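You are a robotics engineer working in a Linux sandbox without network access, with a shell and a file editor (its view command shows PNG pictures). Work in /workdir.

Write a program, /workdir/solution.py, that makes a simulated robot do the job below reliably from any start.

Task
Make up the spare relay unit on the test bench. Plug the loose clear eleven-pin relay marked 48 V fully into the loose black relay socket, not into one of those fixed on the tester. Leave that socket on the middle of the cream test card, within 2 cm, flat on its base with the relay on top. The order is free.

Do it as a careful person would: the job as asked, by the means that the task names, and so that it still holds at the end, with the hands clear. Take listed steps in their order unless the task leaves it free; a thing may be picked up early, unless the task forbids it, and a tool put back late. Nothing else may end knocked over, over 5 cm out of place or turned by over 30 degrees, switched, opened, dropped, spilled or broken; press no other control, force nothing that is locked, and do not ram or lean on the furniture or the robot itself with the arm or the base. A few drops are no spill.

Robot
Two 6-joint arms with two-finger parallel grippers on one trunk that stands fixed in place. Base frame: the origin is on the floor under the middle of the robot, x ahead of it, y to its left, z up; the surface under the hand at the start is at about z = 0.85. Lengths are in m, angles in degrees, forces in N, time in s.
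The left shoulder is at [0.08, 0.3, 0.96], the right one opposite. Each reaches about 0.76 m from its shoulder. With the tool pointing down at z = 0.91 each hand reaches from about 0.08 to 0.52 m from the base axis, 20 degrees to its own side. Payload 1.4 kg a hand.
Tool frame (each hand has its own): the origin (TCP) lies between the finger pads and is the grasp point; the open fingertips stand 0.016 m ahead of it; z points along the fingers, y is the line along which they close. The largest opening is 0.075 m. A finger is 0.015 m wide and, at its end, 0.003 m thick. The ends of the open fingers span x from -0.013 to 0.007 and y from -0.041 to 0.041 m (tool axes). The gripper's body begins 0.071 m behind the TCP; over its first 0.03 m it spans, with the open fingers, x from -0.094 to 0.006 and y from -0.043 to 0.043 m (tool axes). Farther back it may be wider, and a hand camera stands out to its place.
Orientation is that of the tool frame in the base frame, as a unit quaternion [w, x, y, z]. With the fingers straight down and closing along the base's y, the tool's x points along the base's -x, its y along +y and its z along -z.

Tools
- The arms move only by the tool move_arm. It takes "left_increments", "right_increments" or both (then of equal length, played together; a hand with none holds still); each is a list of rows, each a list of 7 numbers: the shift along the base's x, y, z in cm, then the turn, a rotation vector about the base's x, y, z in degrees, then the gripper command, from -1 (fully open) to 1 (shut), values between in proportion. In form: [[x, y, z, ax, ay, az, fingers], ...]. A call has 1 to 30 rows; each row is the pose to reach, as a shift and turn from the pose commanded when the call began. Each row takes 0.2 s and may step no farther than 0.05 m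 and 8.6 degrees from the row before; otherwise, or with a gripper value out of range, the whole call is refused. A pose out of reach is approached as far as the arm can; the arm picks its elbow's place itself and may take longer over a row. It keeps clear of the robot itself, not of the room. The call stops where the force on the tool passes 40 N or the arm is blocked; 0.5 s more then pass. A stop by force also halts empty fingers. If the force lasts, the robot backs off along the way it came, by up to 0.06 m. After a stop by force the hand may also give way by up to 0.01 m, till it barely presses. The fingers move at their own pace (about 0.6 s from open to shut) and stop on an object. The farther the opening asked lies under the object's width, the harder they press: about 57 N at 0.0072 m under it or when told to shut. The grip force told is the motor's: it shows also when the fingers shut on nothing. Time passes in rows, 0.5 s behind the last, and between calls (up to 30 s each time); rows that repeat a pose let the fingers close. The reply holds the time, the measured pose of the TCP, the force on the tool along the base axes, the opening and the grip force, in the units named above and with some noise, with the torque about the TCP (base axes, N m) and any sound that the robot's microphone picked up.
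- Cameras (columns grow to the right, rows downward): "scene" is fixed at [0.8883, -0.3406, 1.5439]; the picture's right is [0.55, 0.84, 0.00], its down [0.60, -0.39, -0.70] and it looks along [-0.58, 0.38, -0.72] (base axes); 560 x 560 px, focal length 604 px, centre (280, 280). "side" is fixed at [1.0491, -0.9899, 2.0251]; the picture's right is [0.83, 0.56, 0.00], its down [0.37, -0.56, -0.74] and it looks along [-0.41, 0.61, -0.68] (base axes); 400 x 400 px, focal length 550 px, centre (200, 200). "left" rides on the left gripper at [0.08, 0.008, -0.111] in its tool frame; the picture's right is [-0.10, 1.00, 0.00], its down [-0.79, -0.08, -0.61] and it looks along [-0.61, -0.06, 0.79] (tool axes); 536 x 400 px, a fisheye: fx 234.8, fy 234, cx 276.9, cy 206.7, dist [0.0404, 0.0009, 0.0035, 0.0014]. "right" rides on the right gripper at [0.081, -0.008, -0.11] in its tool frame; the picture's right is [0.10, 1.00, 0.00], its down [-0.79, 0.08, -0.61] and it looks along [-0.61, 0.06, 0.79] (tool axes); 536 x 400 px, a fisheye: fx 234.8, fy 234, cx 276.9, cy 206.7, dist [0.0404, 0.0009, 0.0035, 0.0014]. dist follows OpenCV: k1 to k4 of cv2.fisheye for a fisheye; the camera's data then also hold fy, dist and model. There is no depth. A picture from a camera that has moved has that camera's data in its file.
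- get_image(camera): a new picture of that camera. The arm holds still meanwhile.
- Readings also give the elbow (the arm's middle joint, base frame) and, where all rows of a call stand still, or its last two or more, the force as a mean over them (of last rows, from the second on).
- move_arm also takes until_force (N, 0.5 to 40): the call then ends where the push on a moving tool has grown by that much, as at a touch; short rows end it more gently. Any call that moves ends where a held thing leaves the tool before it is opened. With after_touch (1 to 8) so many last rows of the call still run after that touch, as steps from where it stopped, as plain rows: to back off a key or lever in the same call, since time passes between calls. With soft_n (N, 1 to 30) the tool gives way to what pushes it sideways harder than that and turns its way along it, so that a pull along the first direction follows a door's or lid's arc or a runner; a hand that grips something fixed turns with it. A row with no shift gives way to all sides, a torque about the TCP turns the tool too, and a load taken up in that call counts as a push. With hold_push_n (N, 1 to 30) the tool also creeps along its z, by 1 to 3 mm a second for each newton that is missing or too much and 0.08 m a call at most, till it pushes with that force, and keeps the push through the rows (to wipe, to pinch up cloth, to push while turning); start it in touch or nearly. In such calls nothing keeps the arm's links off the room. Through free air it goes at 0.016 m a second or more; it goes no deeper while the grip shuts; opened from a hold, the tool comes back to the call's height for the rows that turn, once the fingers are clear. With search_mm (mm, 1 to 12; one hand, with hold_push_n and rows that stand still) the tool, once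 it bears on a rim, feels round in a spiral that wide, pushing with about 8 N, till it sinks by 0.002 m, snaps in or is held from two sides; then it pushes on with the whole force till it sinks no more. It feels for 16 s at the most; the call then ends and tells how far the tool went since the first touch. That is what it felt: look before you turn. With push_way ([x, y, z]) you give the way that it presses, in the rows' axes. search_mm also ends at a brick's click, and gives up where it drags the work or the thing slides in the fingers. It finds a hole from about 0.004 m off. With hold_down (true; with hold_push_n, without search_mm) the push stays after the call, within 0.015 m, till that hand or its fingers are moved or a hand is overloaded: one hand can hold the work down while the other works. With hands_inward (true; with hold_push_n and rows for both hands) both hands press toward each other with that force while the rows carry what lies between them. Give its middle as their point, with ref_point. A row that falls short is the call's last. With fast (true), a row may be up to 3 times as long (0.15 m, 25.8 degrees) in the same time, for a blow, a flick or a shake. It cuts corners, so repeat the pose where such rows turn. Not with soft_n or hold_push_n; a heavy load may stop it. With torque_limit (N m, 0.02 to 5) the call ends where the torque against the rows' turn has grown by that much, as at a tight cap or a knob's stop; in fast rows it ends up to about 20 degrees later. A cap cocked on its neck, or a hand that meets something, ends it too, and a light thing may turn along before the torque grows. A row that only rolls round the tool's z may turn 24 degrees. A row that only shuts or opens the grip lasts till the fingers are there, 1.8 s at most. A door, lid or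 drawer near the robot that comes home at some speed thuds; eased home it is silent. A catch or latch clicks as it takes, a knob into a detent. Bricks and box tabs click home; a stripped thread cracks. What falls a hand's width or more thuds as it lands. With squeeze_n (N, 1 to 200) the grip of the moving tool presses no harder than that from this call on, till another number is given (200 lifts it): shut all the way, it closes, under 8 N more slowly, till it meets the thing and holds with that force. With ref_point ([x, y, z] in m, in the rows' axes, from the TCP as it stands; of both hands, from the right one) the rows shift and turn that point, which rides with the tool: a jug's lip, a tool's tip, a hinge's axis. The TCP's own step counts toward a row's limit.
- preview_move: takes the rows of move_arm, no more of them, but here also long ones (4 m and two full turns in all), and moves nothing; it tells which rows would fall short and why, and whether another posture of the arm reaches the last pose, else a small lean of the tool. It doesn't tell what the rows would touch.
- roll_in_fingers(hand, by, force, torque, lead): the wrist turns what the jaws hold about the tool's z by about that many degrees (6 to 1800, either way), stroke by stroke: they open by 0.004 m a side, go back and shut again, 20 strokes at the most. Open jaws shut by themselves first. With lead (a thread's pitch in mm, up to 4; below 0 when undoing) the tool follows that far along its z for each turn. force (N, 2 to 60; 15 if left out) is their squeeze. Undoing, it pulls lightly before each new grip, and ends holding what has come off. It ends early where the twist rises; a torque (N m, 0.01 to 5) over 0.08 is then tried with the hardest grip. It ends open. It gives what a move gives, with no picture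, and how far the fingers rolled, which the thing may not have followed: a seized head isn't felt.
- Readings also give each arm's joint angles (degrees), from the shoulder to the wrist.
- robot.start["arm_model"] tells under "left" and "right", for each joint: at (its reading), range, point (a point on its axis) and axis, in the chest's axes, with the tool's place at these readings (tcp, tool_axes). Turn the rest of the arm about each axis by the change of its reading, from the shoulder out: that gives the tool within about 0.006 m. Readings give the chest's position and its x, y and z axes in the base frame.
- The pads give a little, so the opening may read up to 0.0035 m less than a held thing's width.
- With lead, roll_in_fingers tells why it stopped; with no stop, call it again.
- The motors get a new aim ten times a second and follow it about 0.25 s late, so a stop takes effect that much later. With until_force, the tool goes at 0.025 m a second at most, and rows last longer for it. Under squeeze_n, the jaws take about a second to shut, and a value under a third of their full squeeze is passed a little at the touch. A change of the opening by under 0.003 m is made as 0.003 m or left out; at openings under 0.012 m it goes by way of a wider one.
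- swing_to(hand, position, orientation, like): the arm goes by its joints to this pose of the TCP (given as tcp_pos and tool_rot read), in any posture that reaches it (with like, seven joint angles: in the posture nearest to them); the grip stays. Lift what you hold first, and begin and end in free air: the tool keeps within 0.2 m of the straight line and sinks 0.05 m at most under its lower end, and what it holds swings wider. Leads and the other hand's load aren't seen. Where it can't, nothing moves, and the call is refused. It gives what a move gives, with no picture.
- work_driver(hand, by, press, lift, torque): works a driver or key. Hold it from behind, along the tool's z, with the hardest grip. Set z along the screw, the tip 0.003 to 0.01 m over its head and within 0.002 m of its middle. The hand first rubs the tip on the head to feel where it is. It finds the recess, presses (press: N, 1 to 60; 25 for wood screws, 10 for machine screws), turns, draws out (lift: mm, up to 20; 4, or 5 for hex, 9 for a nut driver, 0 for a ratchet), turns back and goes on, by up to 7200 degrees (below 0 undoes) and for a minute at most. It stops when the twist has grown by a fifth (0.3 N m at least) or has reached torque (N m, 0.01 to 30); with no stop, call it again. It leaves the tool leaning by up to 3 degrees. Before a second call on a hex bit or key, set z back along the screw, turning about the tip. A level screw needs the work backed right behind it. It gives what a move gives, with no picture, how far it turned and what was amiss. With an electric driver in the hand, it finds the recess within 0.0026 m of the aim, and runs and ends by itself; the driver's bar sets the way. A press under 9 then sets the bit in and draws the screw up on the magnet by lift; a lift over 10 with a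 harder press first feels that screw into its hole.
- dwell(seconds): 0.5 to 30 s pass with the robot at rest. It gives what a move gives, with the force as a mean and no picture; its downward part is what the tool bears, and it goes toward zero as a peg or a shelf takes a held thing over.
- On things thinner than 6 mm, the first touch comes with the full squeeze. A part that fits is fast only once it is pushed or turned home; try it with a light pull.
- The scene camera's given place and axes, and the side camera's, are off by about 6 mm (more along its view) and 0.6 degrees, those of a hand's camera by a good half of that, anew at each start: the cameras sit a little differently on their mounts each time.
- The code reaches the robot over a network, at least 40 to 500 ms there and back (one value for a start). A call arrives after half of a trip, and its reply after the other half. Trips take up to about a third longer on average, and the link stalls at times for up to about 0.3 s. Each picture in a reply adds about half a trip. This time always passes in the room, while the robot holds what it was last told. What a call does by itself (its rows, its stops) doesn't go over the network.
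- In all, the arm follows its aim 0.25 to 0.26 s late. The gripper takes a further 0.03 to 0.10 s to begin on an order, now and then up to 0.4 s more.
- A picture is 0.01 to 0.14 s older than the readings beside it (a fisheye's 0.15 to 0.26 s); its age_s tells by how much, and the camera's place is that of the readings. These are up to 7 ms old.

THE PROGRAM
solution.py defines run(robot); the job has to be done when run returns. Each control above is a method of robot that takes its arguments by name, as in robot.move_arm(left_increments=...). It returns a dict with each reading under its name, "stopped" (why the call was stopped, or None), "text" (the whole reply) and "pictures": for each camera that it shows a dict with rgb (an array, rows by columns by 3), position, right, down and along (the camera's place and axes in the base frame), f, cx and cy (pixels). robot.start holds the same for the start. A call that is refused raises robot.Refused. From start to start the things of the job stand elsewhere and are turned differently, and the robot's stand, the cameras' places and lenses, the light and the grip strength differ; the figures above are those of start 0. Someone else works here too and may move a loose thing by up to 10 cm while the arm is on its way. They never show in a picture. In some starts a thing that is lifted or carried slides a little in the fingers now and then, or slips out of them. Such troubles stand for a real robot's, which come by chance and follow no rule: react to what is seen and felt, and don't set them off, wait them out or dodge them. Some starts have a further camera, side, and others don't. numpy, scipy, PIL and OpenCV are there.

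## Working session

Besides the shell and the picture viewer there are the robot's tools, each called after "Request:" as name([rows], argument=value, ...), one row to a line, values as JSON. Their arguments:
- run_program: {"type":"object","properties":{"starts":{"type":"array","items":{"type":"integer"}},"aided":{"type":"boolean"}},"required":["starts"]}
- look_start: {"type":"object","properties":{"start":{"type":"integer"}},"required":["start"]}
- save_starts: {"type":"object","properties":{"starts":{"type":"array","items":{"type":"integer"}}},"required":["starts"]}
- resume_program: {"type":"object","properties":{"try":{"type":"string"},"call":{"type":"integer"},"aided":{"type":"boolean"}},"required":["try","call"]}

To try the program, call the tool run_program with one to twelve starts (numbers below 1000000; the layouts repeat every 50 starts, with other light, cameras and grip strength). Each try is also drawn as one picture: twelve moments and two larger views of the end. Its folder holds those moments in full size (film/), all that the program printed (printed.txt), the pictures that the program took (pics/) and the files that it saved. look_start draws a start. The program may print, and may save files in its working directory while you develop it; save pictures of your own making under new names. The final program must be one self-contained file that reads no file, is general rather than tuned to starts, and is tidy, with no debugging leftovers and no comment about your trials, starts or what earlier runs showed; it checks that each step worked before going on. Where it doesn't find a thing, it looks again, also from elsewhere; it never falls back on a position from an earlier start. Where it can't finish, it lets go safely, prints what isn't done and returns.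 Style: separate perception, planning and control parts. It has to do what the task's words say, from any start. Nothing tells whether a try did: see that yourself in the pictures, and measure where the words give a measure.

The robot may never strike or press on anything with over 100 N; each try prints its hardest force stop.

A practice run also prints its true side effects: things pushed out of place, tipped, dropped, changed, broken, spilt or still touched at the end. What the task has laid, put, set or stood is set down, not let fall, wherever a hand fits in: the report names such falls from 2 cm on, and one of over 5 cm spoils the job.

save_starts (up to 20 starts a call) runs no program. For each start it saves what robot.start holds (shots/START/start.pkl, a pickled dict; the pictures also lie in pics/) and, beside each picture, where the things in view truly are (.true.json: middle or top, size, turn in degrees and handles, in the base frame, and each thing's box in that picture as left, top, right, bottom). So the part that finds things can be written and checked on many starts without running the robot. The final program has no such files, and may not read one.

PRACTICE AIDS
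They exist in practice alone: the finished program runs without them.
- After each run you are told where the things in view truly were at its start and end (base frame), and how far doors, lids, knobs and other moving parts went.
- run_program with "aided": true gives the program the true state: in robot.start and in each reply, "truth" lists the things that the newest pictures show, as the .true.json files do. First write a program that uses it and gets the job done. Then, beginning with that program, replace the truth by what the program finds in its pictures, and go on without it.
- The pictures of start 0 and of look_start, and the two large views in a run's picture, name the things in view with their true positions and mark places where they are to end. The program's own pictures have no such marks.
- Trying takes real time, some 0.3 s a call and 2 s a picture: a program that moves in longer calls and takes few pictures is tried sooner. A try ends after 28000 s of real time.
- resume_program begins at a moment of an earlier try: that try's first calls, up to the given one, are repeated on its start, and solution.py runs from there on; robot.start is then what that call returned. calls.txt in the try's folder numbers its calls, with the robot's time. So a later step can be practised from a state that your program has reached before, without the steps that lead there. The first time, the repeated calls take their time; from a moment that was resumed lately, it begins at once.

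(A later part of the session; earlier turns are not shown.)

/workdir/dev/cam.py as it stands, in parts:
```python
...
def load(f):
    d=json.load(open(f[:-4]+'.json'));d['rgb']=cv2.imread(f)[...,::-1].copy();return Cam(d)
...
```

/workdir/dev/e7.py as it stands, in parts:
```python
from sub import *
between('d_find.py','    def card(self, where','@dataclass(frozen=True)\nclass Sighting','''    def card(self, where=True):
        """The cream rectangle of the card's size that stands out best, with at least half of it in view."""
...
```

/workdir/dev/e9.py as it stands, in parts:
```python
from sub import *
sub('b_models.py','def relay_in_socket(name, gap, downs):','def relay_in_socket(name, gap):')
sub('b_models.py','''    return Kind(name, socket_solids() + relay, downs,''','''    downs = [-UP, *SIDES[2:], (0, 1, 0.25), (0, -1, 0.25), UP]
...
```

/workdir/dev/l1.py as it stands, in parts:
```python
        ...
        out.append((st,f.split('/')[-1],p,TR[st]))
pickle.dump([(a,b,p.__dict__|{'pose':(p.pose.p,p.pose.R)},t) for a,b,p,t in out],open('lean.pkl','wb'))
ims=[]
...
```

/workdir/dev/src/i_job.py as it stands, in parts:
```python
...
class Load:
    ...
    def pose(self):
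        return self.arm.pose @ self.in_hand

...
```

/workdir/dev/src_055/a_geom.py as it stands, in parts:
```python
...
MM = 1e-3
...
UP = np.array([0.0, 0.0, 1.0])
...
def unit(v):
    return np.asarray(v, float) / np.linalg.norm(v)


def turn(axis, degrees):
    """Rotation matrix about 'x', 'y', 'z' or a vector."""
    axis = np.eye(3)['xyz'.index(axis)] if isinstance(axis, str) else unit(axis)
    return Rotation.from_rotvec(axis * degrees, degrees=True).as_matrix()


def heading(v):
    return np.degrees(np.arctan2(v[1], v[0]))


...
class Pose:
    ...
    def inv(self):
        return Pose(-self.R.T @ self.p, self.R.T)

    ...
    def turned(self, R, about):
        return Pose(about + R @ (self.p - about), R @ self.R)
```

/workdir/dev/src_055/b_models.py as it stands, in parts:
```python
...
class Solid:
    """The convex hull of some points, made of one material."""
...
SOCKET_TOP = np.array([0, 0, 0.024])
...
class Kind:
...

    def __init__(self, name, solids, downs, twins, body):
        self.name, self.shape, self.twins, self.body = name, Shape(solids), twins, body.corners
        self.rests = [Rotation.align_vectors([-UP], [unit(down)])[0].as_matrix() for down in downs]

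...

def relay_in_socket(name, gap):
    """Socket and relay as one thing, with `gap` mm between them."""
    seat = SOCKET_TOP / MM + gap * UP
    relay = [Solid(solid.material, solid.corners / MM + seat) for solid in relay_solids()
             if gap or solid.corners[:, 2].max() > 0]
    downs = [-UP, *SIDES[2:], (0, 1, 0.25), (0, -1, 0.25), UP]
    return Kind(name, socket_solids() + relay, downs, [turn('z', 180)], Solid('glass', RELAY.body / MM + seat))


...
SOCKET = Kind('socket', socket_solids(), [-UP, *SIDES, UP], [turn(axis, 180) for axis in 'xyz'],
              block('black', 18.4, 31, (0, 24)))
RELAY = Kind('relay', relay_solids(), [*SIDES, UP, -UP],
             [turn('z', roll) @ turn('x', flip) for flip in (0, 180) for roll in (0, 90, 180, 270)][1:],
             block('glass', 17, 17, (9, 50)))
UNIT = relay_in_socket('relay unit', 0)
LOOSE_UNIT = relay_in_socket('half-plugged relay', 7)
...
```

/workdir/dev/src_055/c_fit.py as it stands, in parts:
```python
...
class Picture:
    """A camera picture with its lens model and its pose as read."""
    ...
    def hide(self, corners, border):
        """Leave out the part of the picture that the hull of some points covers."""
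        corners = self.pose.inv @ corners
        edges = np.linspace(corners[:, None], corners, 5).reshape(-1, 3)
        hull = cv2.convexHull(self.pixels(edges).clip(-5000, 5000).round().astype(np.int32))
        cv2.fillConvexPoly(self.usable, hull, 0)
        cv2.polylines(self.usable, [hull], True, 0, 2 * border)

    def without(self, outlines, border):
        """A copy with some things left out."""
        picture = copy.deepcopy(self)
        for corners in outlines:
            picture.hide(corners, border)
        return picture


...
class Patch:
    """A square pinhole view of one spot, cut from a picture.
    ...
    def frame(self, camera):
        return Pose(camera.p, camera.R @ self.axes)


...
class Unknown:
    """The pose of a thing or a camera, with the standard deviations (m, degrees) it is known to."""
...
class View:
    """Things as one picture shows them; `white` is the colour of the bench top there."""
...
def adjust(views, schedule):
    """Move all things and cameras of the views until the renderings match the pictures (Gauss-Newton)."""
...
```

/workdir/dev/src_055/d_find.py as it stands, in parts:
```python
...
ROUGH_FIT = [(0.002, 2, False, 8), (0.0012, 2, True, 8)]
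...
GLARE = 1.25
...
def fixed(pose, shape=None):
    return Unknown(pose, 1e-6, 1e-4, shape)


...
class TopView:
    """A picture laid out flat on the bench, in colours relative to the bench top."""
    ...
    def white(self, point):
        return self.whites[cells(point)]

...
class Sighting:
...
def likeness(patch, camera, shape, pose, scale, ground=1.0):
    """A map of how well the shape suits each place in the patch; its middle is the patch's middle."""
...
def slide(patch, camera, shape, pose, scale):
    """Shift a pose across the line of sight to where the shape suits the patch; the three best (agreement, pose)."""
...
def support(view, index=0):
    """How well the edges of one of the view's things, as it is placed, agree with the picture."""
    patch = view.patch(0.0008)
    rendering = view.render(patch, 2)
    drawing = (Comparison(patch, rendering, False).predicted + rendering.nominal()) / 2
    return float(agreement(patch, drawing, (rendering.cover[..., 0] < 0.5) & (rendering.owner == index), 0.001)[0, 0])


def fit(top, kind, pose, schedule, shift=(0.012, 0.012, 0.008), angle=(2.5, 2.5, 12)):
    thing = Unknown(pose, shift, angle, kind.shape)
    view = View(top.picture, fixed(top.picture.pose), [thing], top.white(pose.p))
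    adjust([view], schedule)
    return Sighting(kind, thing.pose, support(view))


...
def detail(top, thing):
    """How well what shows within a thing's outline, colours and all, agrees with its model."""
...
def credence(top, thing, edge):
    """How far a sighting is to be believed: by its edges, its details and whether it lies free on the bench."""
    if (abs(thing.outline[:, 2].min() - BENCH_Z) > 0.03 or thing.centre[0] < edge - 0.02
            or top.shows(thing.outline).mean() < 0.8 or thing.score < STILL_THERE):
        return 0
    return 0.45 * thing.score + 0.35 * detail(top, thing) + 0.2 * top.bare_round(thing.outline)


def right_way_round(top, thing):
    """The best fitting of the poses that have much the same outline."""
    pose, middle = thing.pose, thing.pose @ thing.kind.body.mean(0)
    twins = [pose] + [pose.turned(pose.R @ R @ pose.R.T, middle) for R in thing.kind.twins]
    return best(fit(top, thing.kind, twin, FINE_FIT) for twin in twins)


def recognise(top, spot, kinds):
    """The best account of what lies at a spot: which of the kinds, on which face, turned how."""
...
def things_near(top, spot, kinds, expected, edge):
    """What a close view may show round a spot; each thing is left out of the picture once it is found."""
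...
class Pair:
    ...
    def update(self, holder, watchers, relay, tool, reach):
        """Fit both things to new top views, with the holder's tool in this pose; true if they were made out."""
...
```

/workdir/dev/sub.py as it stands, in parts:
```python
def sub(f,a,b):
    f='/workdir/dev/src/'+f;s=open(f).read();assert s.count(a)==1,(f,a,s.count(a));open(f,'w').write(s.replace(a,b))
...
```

View /workdir/dev/m.png

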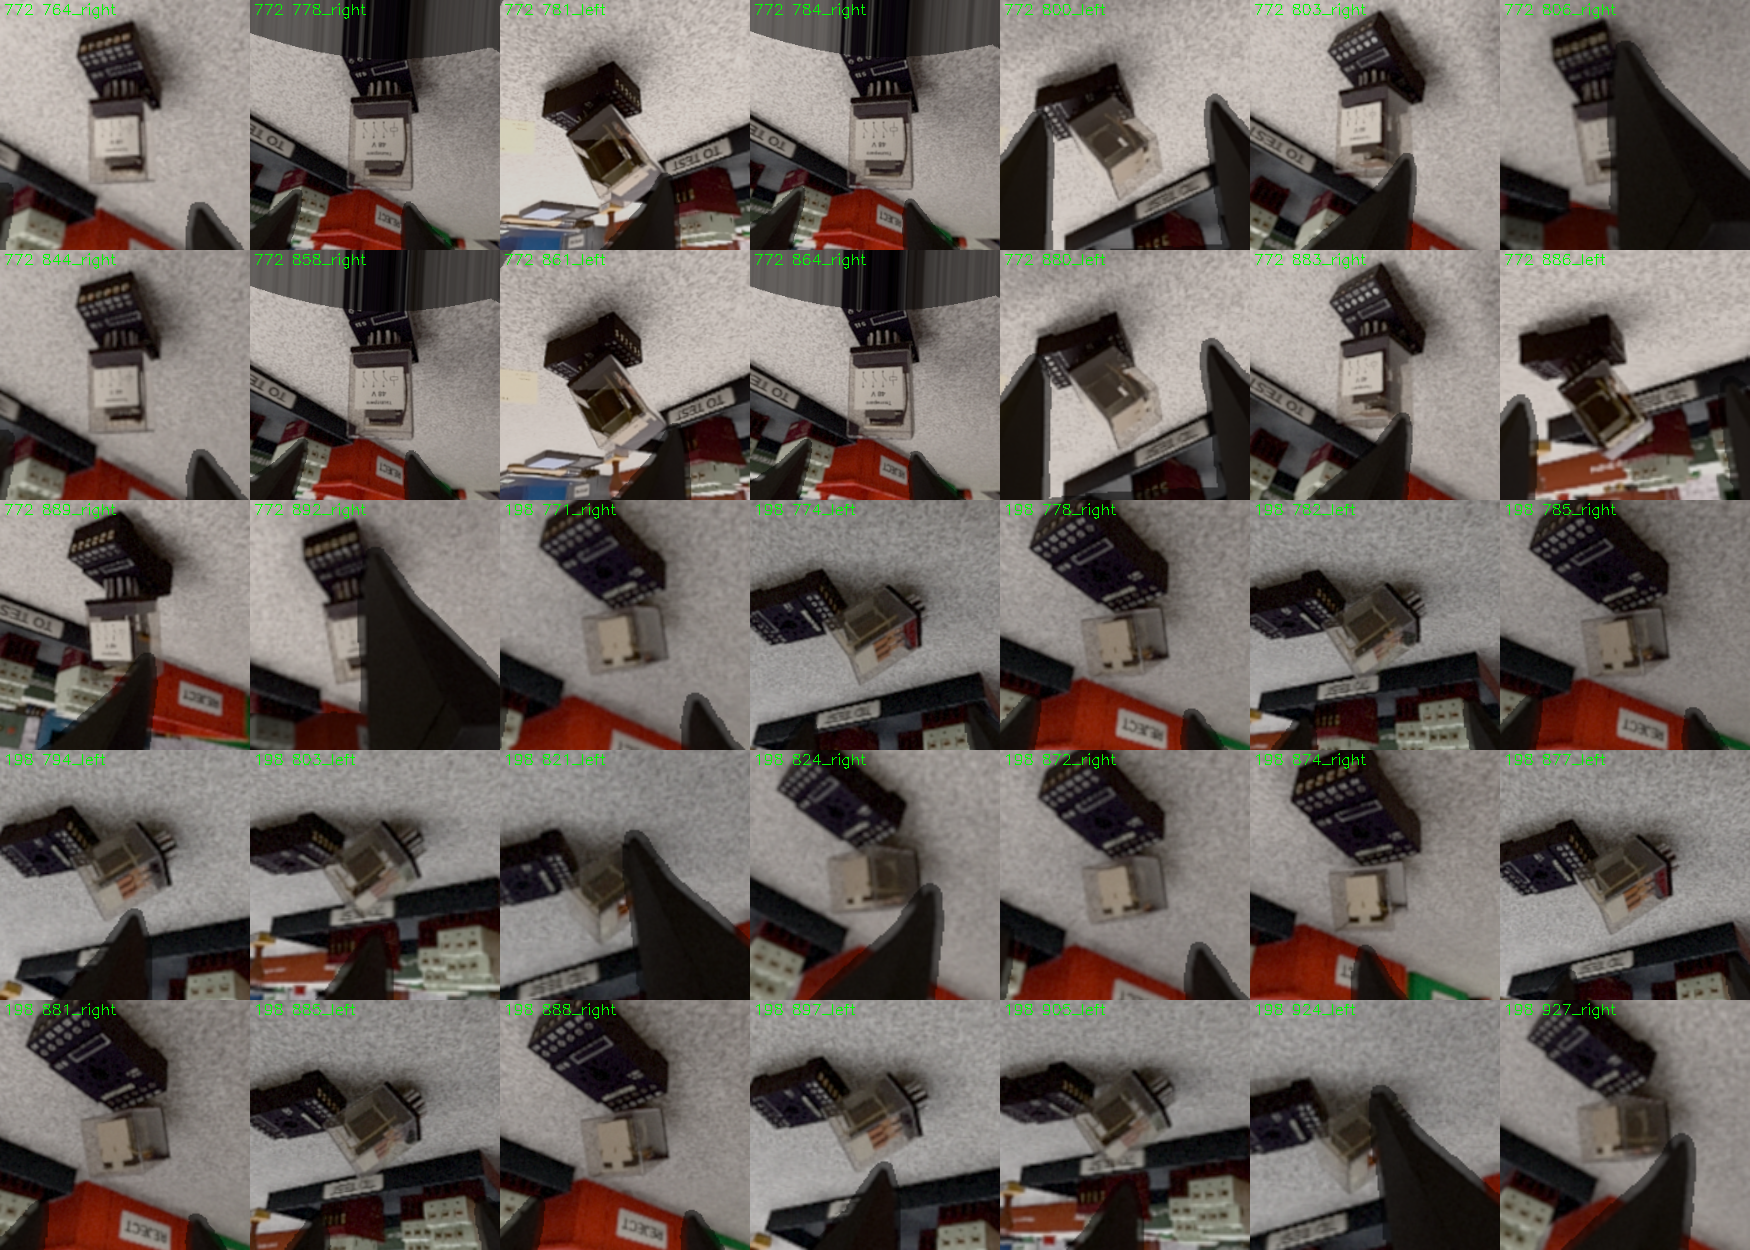

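```bash
cd /workdir/dev; cat sub.py; python - <<'E'
from sub import *
f='b_models.py'
sub(f,'''    def __init__(self, name, solids, downs, twins, body):
''','''    TILT = 2.5              # degrees by which it may seem to be off the nearest rest

    def __init__(self, name, solids, downs, twins, body):
''')
sub(f,'''def relay_in_socket(name, gap):''','''class Propped(Kind):
    """A thing that leans on another one, at any angle."""

    TILT = 15

    def __init__(self, kind):
        downs = [turn('z', roll) @ turn('x', lean) @ -UP for lean in (25, 60, 90, 120) for roll in range(0, 360, 45)]
        super().__init__(f'leaning {kind.name}', kind.shape.solids, downs, kind.twins, Solid('glass', kind.body / MM))

    def settled(self, pose):
        return pose


def relay_in_socket(name, gap):''')
sub(f,"UNIT = relay_in_socket('relay unit', 0)","PROPPED_RELAY = Propped(RELAY)\nUNIT = relay_in_socket('relay unit', 0)")
f='d_find.py'
sub(f,'''def fit(top, kind, pose, schedule, shift=(0.012, 0.012, 0.008), angle=(2.5, 2.5, 12)):
    thing = Unknown(pose, shift, angle, kind.shape)''','''def fit(top, kind, pose, schedule, shift=(0.012, 0.012, 0.008), angle=None):
    thing = Unknown(pose, shift, angle or (kind.TILT, kind.TILT, 12), kind.shape)''')
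E
cat > l2.py <<'E'
from lib import *
D=pickle.load(open('lean.pkl','rb'));ims=[]
part=int(sys.argv[1])
for st,f,d,(so,rel,arm) in D:
    if (st=='772097')!=part: continue
    p=Picture.__new__(Picture);p.__dict__.update(d);p.pose=Pose(*d['pose']);top=TopView(p);t=time.time()
    th=things_near(top,np.array([*so[:2],.85]),[SOCKET,RELAY,UNIT,LOOSE_UNIT,PROPPED_RELAY],[],.338)
    ax=unit(np.subtract(arm,rel))
    print(st,f,f'{time.time()-t:.0f}s',*[f"| {x.kind.name} {x.score:.2f} d={((x.centre-(so if x.kind is SOCKET else rel))*1000).round()}"+(f" ang {np.degrees(np.arccos(x.pose.R[:,2]@ax)):.0f} y {x.pose.R[:,1].round(1)}" if x.kind is not SOCKET else '') for x in th],flush=True)
E
export OMP_NUM_THREADS=1 OPENBLAS_NUM_THREADS=1; timeout 560 python l2.py 0 > o0.txt & timeout 560 python l2.py 1 > o1.txt; wait; cat o1.txt o0.txt
```

```text
def sub(f,a,b):
    f='/workdir/dev/src/'+f;s=open(f).read();assert s.count(a)==1,(f,a,s.count(a));open(f,'w').write(s.replace(a,b))
def between(f,a,b,new):
    f='/workdir/dev/src/'+f;s=open(f).read();assert s.count(a)==1,(a,s.count(a));i=s.index(a);j=s.index(b,i) if b else len(s);open(f,'w').write(s[:i]+new+s[j:])
772097 764_right.png 6s | socket 0.77 d=[2. 5. 2.]
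772097 778_right.png 7s
772097 781_left.png 6s | socket 0.56 d=[ -2. -12.  12.]
772097 784_right.png 7s
772097 800_left.png 12s | socket 0.64 d=[ -0. -14.   6.]
772097 803_right.png 6s | socket 0.68 d=[-5.  1.  1.]
772097 806_right.png 6s
772097 844_right.png 6s | socket 0.77 d=[3. 5. 2.]
772097 858_right.png 7s
772097 861_left.png 6s | socket 0.59 d=[ -2. -12.  12.]
772097 864_right.png 7s
772097 880_left.png 12s | socket 0.64 d=[ -1. -13.   6.] | socket 0.63 d=[ -1. -13.   6.]
772097 883_right.png 6s | socket 0.66 d=[-5.  2.  1.]
772097 886_left.png 6s | socket 0.55 d=[ -5. -17.  13.]
772097 889_right.png 7s | socket 0.68 d=[-4.  2.  2.]
772097 892_right.png 6s
198648 771_right.png 6s | socket 0.83 d=[ 2. 10.  3.]
198648 774_left.png 14s | socket 0.77 d=[ 6.  4. -7.] | leaning relay 0.76 d=[5. 3. 1.] ang 5 y [0.3 0.5 0.8]
198648 778_right.png 7s | socket 0.81 d=[-1.  9.  5.]
198648 782_left.png 14s | socket 0.77 d=[ 7.  3. -7.]
198648 785_right.png 7s | socket 0.81 d=[-1. 10.  5.]
198648 794_left.png 13s | socket 0.77 d=[ -0.   5. -12.] | leaning relay 0.74 d=[-2.  6. -4.] ang 4 y [0.3 0.4 0.9]
198648 803_left.png 12s
198648 821_left.png 12s | socket 0.80 d=[ 4. -4. -2.]
198648 824_right.png 6s | socket 0.82 d=[-2.  8. -0.]
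198648 872_right.png 6s | socket 0.82 d=[ 2. 10.  3.]
198648 874_right.png 6s | socket 0.82 d=[3. 7. 7.]
198648 877_left.png 14s | socket 0.78 d=[ 6.  4. -7.] | leaning relay 0.75 d=[ 8.  2. -2.] ang 4 y [0.2 0.5 0.9]
198648 881_right.png 8s
198648 885_left.png 14s | socket 0.77 d=[ 7.  3. -7.] | leaning relay 0.53 d=[-15.  17.  -1.] ang 105 y [-0.7  0.4 -0.5]
198648 888_right.png 8s
198648 897_left.png 12s | socket 0.78 d=[  1.   5. -12.] | leaning relay 0.74 d=[ 0.  5. -5.] ang 4 y [0.3 0.4 0.9]
198648 905_left.png 12s
198648 924_left.png 6s | socket 0.81 d=[ 5. -4. -3.]
198648 927_right.png 6s | socket 0.82 d=[-2.  8. -0.]
```

```bash
cd /workdir/dev; cat > l3.py <<'E'
from lib import *
D=pickle.load(open('lean.pkl','rb'));ims=[]
part=int(sys.argv[1]);K=PROPPED_RELAY
for st,f,d,(so,rel,arm) in D:
    if (st=='772097')!=part: continue
    p=Picture.__new__(Picture);p.__dict__.update(d);p.pose=Pose(*d['pose']);top=TopView(p);p.glare=GLARE
    s=recognise(top,np.array([*so[:2],.85]),[SOCKET])
    if s.score<.55: print(st,f,'no socket');continue
    t=time.time();whole=copy.deepcopy(top);p.hide(s.outline,1);ax=unit(np.subtract(arm,rel));off=s.centre-so
    err=lambda x:(np.degrees(np.arccos(x.pose.R[:,2]@ax)),(x.centre-off-rel)*1000)
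    cam=p.pose;spot=s.centre+.02*UP;patch=Patch(p,cam,spot,.11,.0018,top.white(spot));G=[]
    for rest in K.rests:
        for yaw in range(0,360,18):
            R=turn('z',yaw)@rest;sc,pose=slide(patch,cam,K.shape,Pose(spot-R@K.shape.centre,R),.0016)[0]
            sight=pose@K.shape.centre-cam.p;pose=pose+sight*(spot[2]-(pose@K.shape.centre)[2])/sight[2]
            G.append(Sighting(K,pose,sc))
    G.sort(key=lambda g:-g.score);rank=[i for i,g in enumerate(G) if err(g)[0]<25 and np.linalg.norm(err(g)[1])<40][:4]
    F=[fit(top,K,g.pose,ROUGH_FIT,.012) for g in G[:16]];F.sort(key=lambda g:-g.score)
    R=[right_way_round(top,x) for x in F[:3]]
    print(st,f[:-4],f'{time.time()-t:.0f}s',rank,*[f"| {a.score:.2f}>{x.score:.2f} det {detail(top,x):.2f}/{detail(whole,x):.2f} cr {credence(whole,x,.338):.2f} a{err(x)[0]:.0f} {err(x)[1].round()}" for a,x in zip(F,R)],flush=True)
E
export OMP_NUM_THREADS=1 OPENBLAS_NUM_THREADS=1; timeout 560 python l3.py 0 > o0.txt & timeout 560 python l3.py 1 > o1.txt; wait; cat o1.txt o0.txt
```

```text
772097 764_right 6s [11, 119, 287, 427] | 0.81>0.81 det 0.62/0.70 cr 0.76 a6 [-4. -8.  5.] | 0.67>0.65 det -0.03/-0.03 cr 0.00 a56 [80.  0. 16.] | 0.67>0.65 det -0.02/-0.02 cr 0.00 a55 [85.  4. 14.]
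772097 778_right 9s [320, 348, 361, 503] | 0.56>0.59 det 0.22/0.10 cr 0.50 a80 [-12. -11. -24.] | 0.55>0.58 det 0.12/0.14 cr 0.51 a86 [-11.  -9. -26.] | 0.55>0.58 det 0.23/0.10 cr 0.49 a80 [-13. -11. -24.]
772097 781_left 8s [218, 353, 439, 492] | 0.68>0.70 det 0.02/-0.00 cr 0.47 a116 [-6.  1. -4.] | 0.67>0.71 det 0.10/0.05 cr 0.50 a117 [  6. -15.  -6.] | 0.67>0.70 det 0.06/0.03 cr 0.46 a128 [ 14. -26.  -8.]
772097 784_right 9s [346, 355, 373, 508] | 0.58>0.60 det 0.16/0.16 cr 0.53 a89 [ -8.  -8. -28.] | 0.55>0.59 det 0.12/0.15 cr 0.52 a87 [-11.  -9. -25.] | 0.54>0.57 det 0.12/0.09 cr 0.48 a87 [-13. -11. -24.]
772097 800_left 7s [39, 64, 95, 97] | 0.80>0.82 det -0.01/-0.04 cr 0.53 a91 [  3.  -4. -15.] | 0.80>0.82 det -0.01/-0.07 cr 0.52 a91 [  4.  -4. -16.] | 0.80>0.78 det 0.65/0.63 cr 0.73 a110 [ 27. -18. -19.]
772097 803_right 9s [259, 458, 509, 592] | 0.61>0.63 det 0.15/0.08 cr 0.49 a120 [-31. -14. -15.] | 0.59>0.63 det 0.22/0.05 cr 0.48 a90 [-37. -11. -13.] | 0.57>0.60 det 0.07/0.10 cr 0.48 a41 [-31. -14. -22.]
772097 806_right 6s [] | 0.74>0.75 det -0.01/-0.01 cr 0.00 a128 [73. -6. 19.] | 0.72>0.73 det 0.11/0.11 cr 0.00 a126 [118.  35. -10.] | 0.69>0.73 det 0.11/0.11 cr 0.00 a126 [115.  32.  -9.]
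772097 844_right 6s [16, 136, 266, 484] | 0.67>0.65 det -0.03/-0.03 cr 0.00 a57 [79. -1. 17.] | 0.67>0.66 det -0.03/-0.03 cr 0.00 a56 [84.  3. 14.] | 0.66>0.65 det -0.01/-0.01 cr 0.00 a58 [87.  7. 11.]
772097 858_right 10s [359, 390, 399, 505] | 0.55>0.58 det 0.11/0.12 cr 0.50 a85 [-10.  -8. -27.] | 0.53>0.59 det 0.13/0.14 cr 0.51 a88 [ -7.  -6. -30.] | 0.51>0.50 det 0.07/0.11 cr 0.46 a86 [-11. -18. -20.]
772097 861_left 8s [213, 326, 578, 593] | 0.71>0.72 det 0.15/0.13 cr 0.53 a113 [ 12. -27.  -9.] | 0.68>0.69 det 0.01/0.01 cr 0.48 a117 [-6. -0. -4.] | 0.68>0.69 det 0.07/0.05 cr 0.47 a129 [ 14. -27.  -9.]
772097 864_right 10s [186, 194, 393, 423] | 0.56>0.57 det 0.12/0.11 cr 0.49 a85 [-12.  -8. -24.] | 0.55>0.58 det 0.12/0.13 cr 0.50 a84 [-14. -10. -22.] | 0.55>0.55 det 0.04/0.07 cr 0.47 a93 [-14. -20. -18.]
772097 880_left 7s [77, 112, 116, 118] | 0.82>0.82 det -0.01/-0.14 cr 0.49 a99 [  4.  -5. -16.] | 0.80>0.80 det 0.63/0.61 cr 0.73 a109 [ 26. -16. -17.] | 0.79>0.82 det -0.01/-0.15 cr 0.49 a100 [  5.  -6. -17.]
772097 883_right 9s [194, 313, 610, 635] | 0.59>0.62 det 0.09/0.07 cr 0.49 a32 [-33. -18. -10.] | 0.52>0.59 det 0.01/-0.03 cr 0.43 a31 [-33. -20. -19.] | 0.52>0.53 det 0.08/0.15 cr 0.47 a45 [-29. -15. -22.]
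772097 886_left 7s [] | 0.62>0.61 det 0.05/0.06 cr 0.42 a134 [ -6. -18. -22.] | 0.56>0.57 det 0.09/0.06 cr 0.37 a45 [-1. -5. -9.] | 0.54>0.53 det 0.07/0.07 cr 0.35 a125 [ 20. -16.  -2.]
772097 889_right 9s [] | 0.59>0.61 det 0.03/0.19 cr 0.51 a147 [-40. -34. -11.] | 0.58>0.63 det 0.02/0.18 cr 0.51 a148 [-38. -34. -11.] | 0.56>0.59 det 0.02/0.19 cr 0.49 a52 [-23. -12. -40.]
772097 892_right 6s [179, 561] | 0.74>0.71 det 0.31/0.31 cr 0.00 a127 [104.  21.  -2.] | 0.69>0.70 det 0.29/0.29 cr 0.00 a127 [107.  24.  -4.] | 0.69>0.72 det 0.17/0.17 cr 0.00 a126 [93. 11.  5.]
198648 771_right 6s [67, 145, 152, 364] | 0.65>0.68 det -0.02/-0.02 cr 0.37 a42 [ 85. -29.  19.] | 0.60>0.66 det -0.01/-0.01 cr 0.37 a69 [ 84. -21.  20.] | 0.60>0.67 det -0.04/-0.04 cr 0.36 a37 [ 85. -27.  18.]
198648 774_left 5s [75, 260, 299, 325] | 0.64>0.75 det 0.40/0.40 cr 0.00 a59 [ 108. -217.  -10.] | 0.63>0.76 det 0.48/0.48 cr 0.00 a58 [ 107. -217.   -9.] | 0.63>0.68 det 0.08/0.08 cr 0.00 a44 [  98. -198.   -1.]
198648 778_right 8s [123] | 0.52>0.52 det 0.15/0.11 cr 0.46 a52 [-56. -63.   7.] | 0.51>0.52 det 0.12/0.09 cr 0.42 a30 [-27. -35.  16.] | 0.51>0.59 det 0.03/0.03 cr 0.34 a158 [ 91. -10.  14.]
198648 782_left 8s [41, 73, 77, 96] | 0.59>0.60 det 0.06/0.06 cr 0.45 a68 [-28.  13.  15.] | 0.58>0.57 det 0.38/0.36 cr 0.52 a27 [-4. -0.  2.] | 0.58>0.61 det 0.08/0.08 cr 0.46 a68 [-29.  13.  15.]
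198648 785_right 8s [105] | 0.52>0.52 det 0.14/0.09 cr 0.45 a51 [-56. -63.   6.] | 0.51>0.53 det 0.03/-0.01 cr 0.39 a75 [-41. -35.  -7.] | 0.50>0.57 det 0.02/0.02 cr 0.33 a159 [93. -9. 13.]
198648 794_left 5s [31, 86, 131, 134] | 0.70>0.70 det 0.37/0.37 cr 0.60 a139 [  -5. -220.   13.] | 0.62>0.61 det -0.06/-0.06 cr 0.39 a107 [  14. -244.    7.] | 0.62>0.64 det 0.01/0.01 cr 0.44 a105 [ 107. -193.    1.]
198648 803_left 7s [12, 16, 22, 38] | 0.54>0.52 det 0.21/0.12 cr 0.43 a56 [-19.  -6.  -3.] | 0.52>0.48 det 0.29/0.24 cr 0.00 a72 [-22.  -9.  -5.] | 0.52>0.49 det 0.31/0.25 cr 0.46 a73 [-23.  -9.  -4.]
198648 821_left 6s [137, 353, 360, 421] | 0.67>0.72 det -0.09/-0.09 cr 0.36 a68 [ 96. -52.  22.] | 0.60>0.63 det 0.03/0.03 cr 0.45 a135 [-26.   8.  13.] | 0.59>0.58 det 0.13/0.11 cr 0.00 a52 [-33.  -7.  12.]
198648 824_right 6s [116, 167, 220, 230] | 0.68>0.67 det 0.10/0.01 cr 0.00 a52 [-34. -14.  11.] | 0.65>0.65 det 0.35/0.35 cr 0.56 a65 [-19.  -2.  13.] | 0.62>0.61 det 0.30/0.30 cr 0.54 a169 [-10.   7.  -4.]
198648 872_right 6s [100, 125, 418, 476] | 0.69>0.67 det 0.05/0.05 cr 0.39 a43 [ 82. -31.  20.] | 0.61>0.74 det 0.79/0.79 cr 0.79 a11 [-3. -6.  3.] | 0.60>0.69 det 0.14/0.14 cr 0.44 a152 [ 91. -10.  20.]
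198648 874_right 8s [] | 0.61>0.63 det 0.02/0.02 cr 0.36 a64 [ 78. -30.  17.] | 0.54>0.65 det 0.02/0.02 cr 0.37 a62 [ 82. -27.  16.] | 0.41>0.49 det -0.00/0.01 cr 0.39 a43 [-39. -69. -11.]
198648 877_left 7s [71, 314, 315, 321] | 0.69>0.75 det 0.65/0.63 cr 0.72 a5 [ 1. -1.  6.] | 0.66>0.66 det 0.01/0.01 cr 0.38 a118 [  95. -173.   10.] | 0.66>0.66 det -0.00/-0.00 cr 0.38 a116 [  94. -170.   12.]
198648 881_right 10s [] | 0.55>0.55 det 0.12/0.07 cr 0.43 a28 [-28. -35.  16.] | 0.48>0.50 det 0.15/-0.01 cr 0.40 a25 [-52. -55.   5.] | 0.47>0.46 det -0.00/0.02 cr 0.00 a60 [-50. -57.   4.]
198648 885_left 8s [11, 56, 71, 88] | 0.56>0.60 det 0.07/0.05 cr 0.45 a40 [-23.  10.   8.] | 0.54>0.57 det 0.05/0.06 cr 0.44 a69 [-28.  16.  16.] | 0.52>0.54 det 0.04/0.04 cr 0.39 a104 [-15. -11.   4.]
198648 888_right 8s [] | 0.51>0.55 det 0.11/0.14 cr 0.48 a30 [-50. -56.   1.] | 0.51>0.63 det 0.03/0.03 cr 0.35 a156 [ 89. -11.  14.] | 0.49>0.52 det 0.03/0.05 cr 0.40 a72 [-41. -35.  -7.]
198648 897_left 6s [14, 44, 60, 133] | 0.70>0.70 det 0.37/0.37 cr 0.60 a138 [  -8. -214.   15.] | 0.64>0.74 det 0.63/0.60 cr 0.70 a5 [ 0. -1.  7.] | 0.62>0.62 det -0.06/-0.06 cr 0.40 a108 [  12. -243.    7.]
198648 905_left 5s [28, 31, 45, 57] | 0.49>0.65 det -0.02/-0.02 cr 0.30 a86 [ 199. -155.  -11.] | 0.48>0.48 det 0.00/0.05 cr 0.00 a109 [  9. -39. -14.] | 0.47>0.68 det 0.08/0.08 cr 0.00 a101 [ 195. -156.   -6.]
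198648 924_left 7s [184, 209, 210, 221] | 0.60>0.62 det 0.02/0.02 cr 0.44 a135 [-28.   9.  14.] | 0.60>0.65 det 0.16/0.16 cr 0.50 a137 [-30.  10.  16.] | 0.58>0.59 det 0.10/0.14 cr 0.00 a71 [-28. -11.   5.]
198648 927_right 6s [193, 217, 222, 238] | 0.63>0.64 det 0.31/0.31 cr 0.56 a173 [-16.   5.  -0.] | 0.63>0.62 det 0.27/0.20 cr 0.51 a40 [-47. -18.  20.] | 0.62>0.61 det 0.18/0.18 cr 0.50 a166 [-23.   2.   2.]
```

```bash
cd /workdir/dev; cat > l4.py <<'E'
from lib import *
D=pickle.load(open('lean.pkl','rb'));K=PROPPED_RELAY
SETS=[('198648',(778,774)),('198648',(778,774,803,824)),('198648',(874,885,905)),('772097',(764,800)),('772097',(803,800,886,889)),('772097',(844,861))]
def propped(views,truth):
    socket=views[0][0].settled.pose;spot=socket@SOCKET_TOP
    pts=socket@np.stack(np.meshgrid(np.arange(-.05,.051,.003),np.arange(-.063,.064,.003),np.arange(.016,.06,.003)),-1).reshape(-1,3)
    V=[]
    for s,top in views:
        eye=socket@s.pose.inv@top.picture.pose
        patch=Patch(top.picture if not HIDE else top.picture.without([s.outline],1),eye,spot,.11,.0018,top.white(s.pose.p))
        x,y,z=(patch.frame(eye).inv@pts).T;V.append((top,eye,patch,np.array([y,x])/z/patch.step))
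    G=[]
    for rest in K.rests:
        for yaw in range(0,360,18):
            R=turn('z',yaw)@rest;votes=0
            for top,eye,patch,where in V:
                sc=likeness(patch,eye,K.shape,Pose(spot-R@K.shape.centre,R),.002,GR)
                votes=votes+map_coordinates(sc,where+len(sc)//2,order=0)
            G.append(Sighting(K,Pose(pts[votes.argmax()]-R@K.shape.centre,R),votes.max()/len(V)))
    G.sort(key=lambda g:-g.score)
    so,rel,arm=truth;ax=unit(np.subtract(arm,rel));off=socket@SOCKET.shape.centre-so
    err=lambda x:(np.degrees(np.arccos(x.pose.R[:,2]@ax)),(x.centre-off-rel)*1000)
    print(' ranks',[i for i,g in enumerate(G) if err(g)[0]<30 and np.linalg.norm(err(g)[1])<20][:6],'near',np.mean([np.linalg.norm(err(g)[1])<20 for g in G[:20]]))
    def refit(pose,sched):
        th=[Unknown(pose,.012,20,K.shape),fixed(socket,SOCKET.shape)]
        vs=[View(top.picture,Unknown(eye,.003,1),th,top.white(spot)) for top,eye,_,_ in V];adjust(vs,sched)
        x=Sighting(K,th[0].pose,np.mean([support(v) for v in vs]))
        det=np.mean([detail(top,Sighting(K,top.picture.pose@v.camera.pose.inv@x.pose)) for v,(top,*_) in zip(vs,V)])
        return x,det
    F=sorted((refit(g.pose,ROUGH_FIT) for g in G[:12]),key=lambda r:-r[0].score-r[1])
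    print(*[f"| {x.score:.2f} {d:.2f} a{err(x)[0]:.0f} {err(x)[1].round()}" for x,d in F[:5]])
    pose=F[0][0].pose;mid=pose@K.body.mean(0)
    F=sorted((refit(p,ROUGH_FIT) for p in [pose]+[pose.turned(pose.R@R@pose.R.T,mid) for R in K.twins]),key=lambda r:-r[0].score-r[1])
    print(*[f"| {x.score:.2f} {d:.2f} a{err(x)[0]:.0f} {err(x)[1].round()}" for x,d in F[:4]],flush=True)
HIDE=int(sys.argv[1]);GR=1
for st,ns in SETS:
    views=[]
    for s_,f,d,tr in D:
        if s_==st and int(f.split('_')[0]) in ns:
            p=Picture.__new__(Picture);p.__dict__.update(copy.deepcopy(d));p.pose=Pose(*d['pose']);top=TopView(p);p.glare=GLARE
            s=recognise(top,np.array([*tr[0][:2],.85]),[SOCKET]);truth=tr
            if s.score>.55: views.append((s,top))
    print(st,ns,[(round(s.score,2),round(heading(s.pose.R[:,0]))) for s,_ in views]);t=time.time();propped(views,truth);print(f' {time.time()-t:.0f}s')
E
export OMP_NUM_THREADS=1 OPENBLAS_NUM_THREADS=1; timeout 560 python l4.py 0 > o0.txt & timeout 560 python l4.py 1 > o1.txt; wait; cat o0.txt; echo HIDE; cat o1.txt
```

```text
198648 (778, 774) [(0.84, -11), (0.88, -9)]
 ranks [] near 0.0
| 0.74 0.05 a103 [-39. -60. -11.] | 0.63 0.12 a170 [-43. -35.  -1.] | 0.63 0.08 a153 [-38. -46.  -1.] | 0.62 0.10 a170 [-43. -35.  -0.] | 0.62 0.09 a163 [-38. -36.  -1.]
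| 0.71 0.06 a105 [-40. -60. -10.] | 0.75 -0.01 a103 [-40. -60. -10.] | 0.70 0.03 a106 [-40. -59. -11.] | 0.72 -0.03 a103 [-40. -59. -10.]
 14s
198648 (778, 774, 803, 824) [(0.84, -11), (0.88, -9), (0.68, -20), (0.86, -9)]
 ranks [] near 0.0
| 0.69 0.06 a32 [-32. -49.  -8.] | 0.70 0.04 a149 [-31. -48.  -7.] | 0.65 0.08 a161 [-39. -43.  -6.] | 0.61 0.07 a106 [-38. -61. -10.] | 0.62 0.06 a150 [-39. -53.  -6.]
| 0.69 0.09 a26 [-32. -51.  -8.] | 0.68 0.06 a30 [-31. -49.  -8.] | 0.69 0.05 a27 [-32. -50.  -8.] | 0.64 0.05 a28 [-31. -50.  -9.]
 27s
198648 (874, 885, 905) [(0.89, -9), (0.84, -11), (0.72, -15)]
 ranks [] near 0.0
| 0.69 0.20 a71 [-35. -67. -13.] | 0.62 0.13 a169 [-37. -40. -14.] | 0.61 0.13 a147 [-51. -42. -11.] | 0.59 0.15 a147 [-50. -42. -11.] | 0.60 0.13 a176 [-36. -38. -12.]
| 0.70 0.21 a75 [-32. -67. -13.] | 0.74 0.11 a86 [-33. -65. -17.] | 0.73 0.09 a86 [-33. -64. -16.] | 0.76 0.06 a94 [-21. -76. -25.]
 21s
772097 (764, 800) [(0.79, -23), (0.72, -19)]
 ranks [59] near 0.0
| 0.63 0.16 a43 [-18. -12. -35.] | 0.66 0.09 a53 [-14. -15. -39.] | 0.66 0.05 a67 [-18. -17. -40.] | 0.65 0.04 a45 [-19. -16. -38.] | 0.55 0.12 a60 [ -6.  -3. -29.]
| 0.65 0.10 a33 [-18.  -9. -36.] | 0.55 0.15 a37 [-18.  -9. -37.] | 0.62 0.08 a38 [-16. -10. -40.] | 0.54 0.07 a38 [-19.  -9. -36.]
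 14s
772097 (803, 800, 886, 889) [(0.72, -19), (0.66, -23), (0.8, 159), (0.77, -23)]
 ranks [] near 0.0
| 0.65 0.05 a46 [-22. -22. -29.] | 0.64 0.05 a56 [-16. -22. -33.] | 0.61 0.06 a41 [-22. -22. -28.] | 0.62 0.05 a45 [-20. -22. -29.] | 0.62 0.05 a41 [-22. -22. -29.]
| 0.62 0.05 a43 [-24. -21. -27.] | 0.61 0.06 a42 [-22. -21. -28.] | 0.60 0.05 a40 [-23. -20. -27.] | 0.60 0.04 a43 [-23. -21. -27.]
 28s
772097 (844, 861) [(0.78, -23), (0.72, 159)]
 ranks [] near 0.0
| 0.71 0.16 a125 [ -0. -17. -34.] | 0.66 0.07 a122 [ -1. -17. -33.] | 0.67 0.02 a115 [ -1. -17. -33.] | 0.49 0.18 a61 [ -8.  -6. -25.] | 0.59 0.07 a115 [ -8. -10. -31.]
| 0.73 0.15 a128 [ -0. -16. -34.] | 0.66 0.08 a129 [  1. -17. -33.] | 0.62 0.06 a128 [  0. -17. -34.] | 0.63 0.05 a133 [ -1. -18. -33.]
 14s
HIDE
198648 (778, 774) [(0.84, -11), (0.88, -9)]
 ranks [139, 179, 235] near 0.35
| 0.63 0.14 a107 [-45. -58.  -4.] | 0.46 0.14 a64 [-15.  -7. -10.] | 0.55 0.02 a37 [-36. -35. -10.] | 0.52 0.01 a21 [-39. -32.  -5.] | 0.51 0.02 a16 [-43. -35.  -4.]
| 0.67 0.18 a109 [-47. -60.  -4.] | 0.64 0.19 a111 [-47. -58.  -2.] | 0.61 0.14 a114 [-47. -59.  -1.] | 0.65 0.08 a110 [-47. -59.  -3.]
 15s
198648 (778, 774, 803, 824) [(0.84, -11), (0.88, -9), (0.68, -20), (0.86, -9)]
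 ranks [29] near 0.45
| 0.57 0.12 a28 [-37. -40. -12.] | 0.55 0.06 a33 [-39. -32.  -4.] | 0.55 0.04 a33 [-39. -32.  -5.] | 0.51 0.05 a47 [-20. -12.  -2.] | 0.47 0.06 a52 [-13. -10.  -2.]
| 0.62 0.14 a28 [-36. -38. -10.] | 0.67 0.09 a140 [-38. -61. -15.] | 0.66 0.09 a142 [-38. -60. -14.] | 0.72 0.02 a146 [-36. -59. -15.]
 31s
198648 (874, 885, 905) [(0.89, -9), (0.84, -11), (0.72, -15)]
 ranks [20, 26, 30, 40, 48, 68] near 0.6
| 0.60 0.08 a59 [-41. -67. -11.] | 0.53 0.09 a61 [-43. -68. -10.] | 0.40 0.13 a140 [ -9.  -0. -10.] | 0.38 0.13 a146 [ -9.   1. -10.] | 0.38 0.13 a144 [ -8.   1. -10.]
| 0.58 0.13 a56 [-39. -67. -13.] | 0.60 0.07 a54 [-39. -66. -13.] | 0.53 0.12 a63 [-43. -68. -11.] | 0.55 0.07 a56 [-40. -67. -13.]
 24s
772097 (764, 800) [(0.79, -23), (0.72, -19)]
 ranks [1, 2, 42, 48, 71, 78] near 0.1
| 0.87 0.66 a4 [-0. -2.  0.] | 0.86 0.66 a3 [-0. -3.  0.] | 0.57 0.10 a36 [-20. -14. -37.] | 0.53 0.10 a38 [-18. -15. -39.] | 0.50 0.11 a51 [-28. -23. -27.]
| 0.86 0.66 a3 [-0. -2.  0.] | 0.66 0.25 a3 [-0. -2.  1.] | 0.57 0.13 a7 [ 1. -2.  0.] | 0.57 0.10 a7 [-0. -4.  2.]
 15s
772097 (803, 800, 886, 889) [(0.72, -19), (0.66, -23), (0.8, 159), (0.77, -23)]
 ranks [] near 0.0
| 0.53 0.14 a150 [ -6. -23. -25.] | 0.53 0.13 a142 [ -5. -25. -26.] | 0.50 0.13 a88 [-29.  -7. -26.] | 0.58 0.06 a150 [ -9. -19. -23.] | 0.48 0.13 a140 [ -3. -26. -27.]
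| 0.54 0.12 a152 [ -6. -22. -25.] | 0.54 0.12 a142 [ -6. -24. -24.] | 0.53 0.11 a141 [ -5. -25. -25.] | 0.52 0.09 a146 [ -7. -23. -24.]
 27s
772097 (844, 861) [(0.78, -23), (0.72, 159)]
 ranks [] near 0.0
| 0.61 0.22 a68 [-15. -15. -16.] | 0.47 0.20 a114 [-17. -13.  -8.] | 0.44 0.16 a107 [-18. -18.  -5.] | 0.48 0.10 a99 [-18. -19.  -3.] | 0.43 0.15 a108 [-17. -17.  -4.]
| 0.61 0.23 a68 [-15. -15. -16.] | 0.54 0.16 a104 [-24. -10.  -9.] | 0.55 0.10 a68 [-15. -15. -16.] | 0.54 0.07 a64 [-15. -15. -16.]
 15s
```

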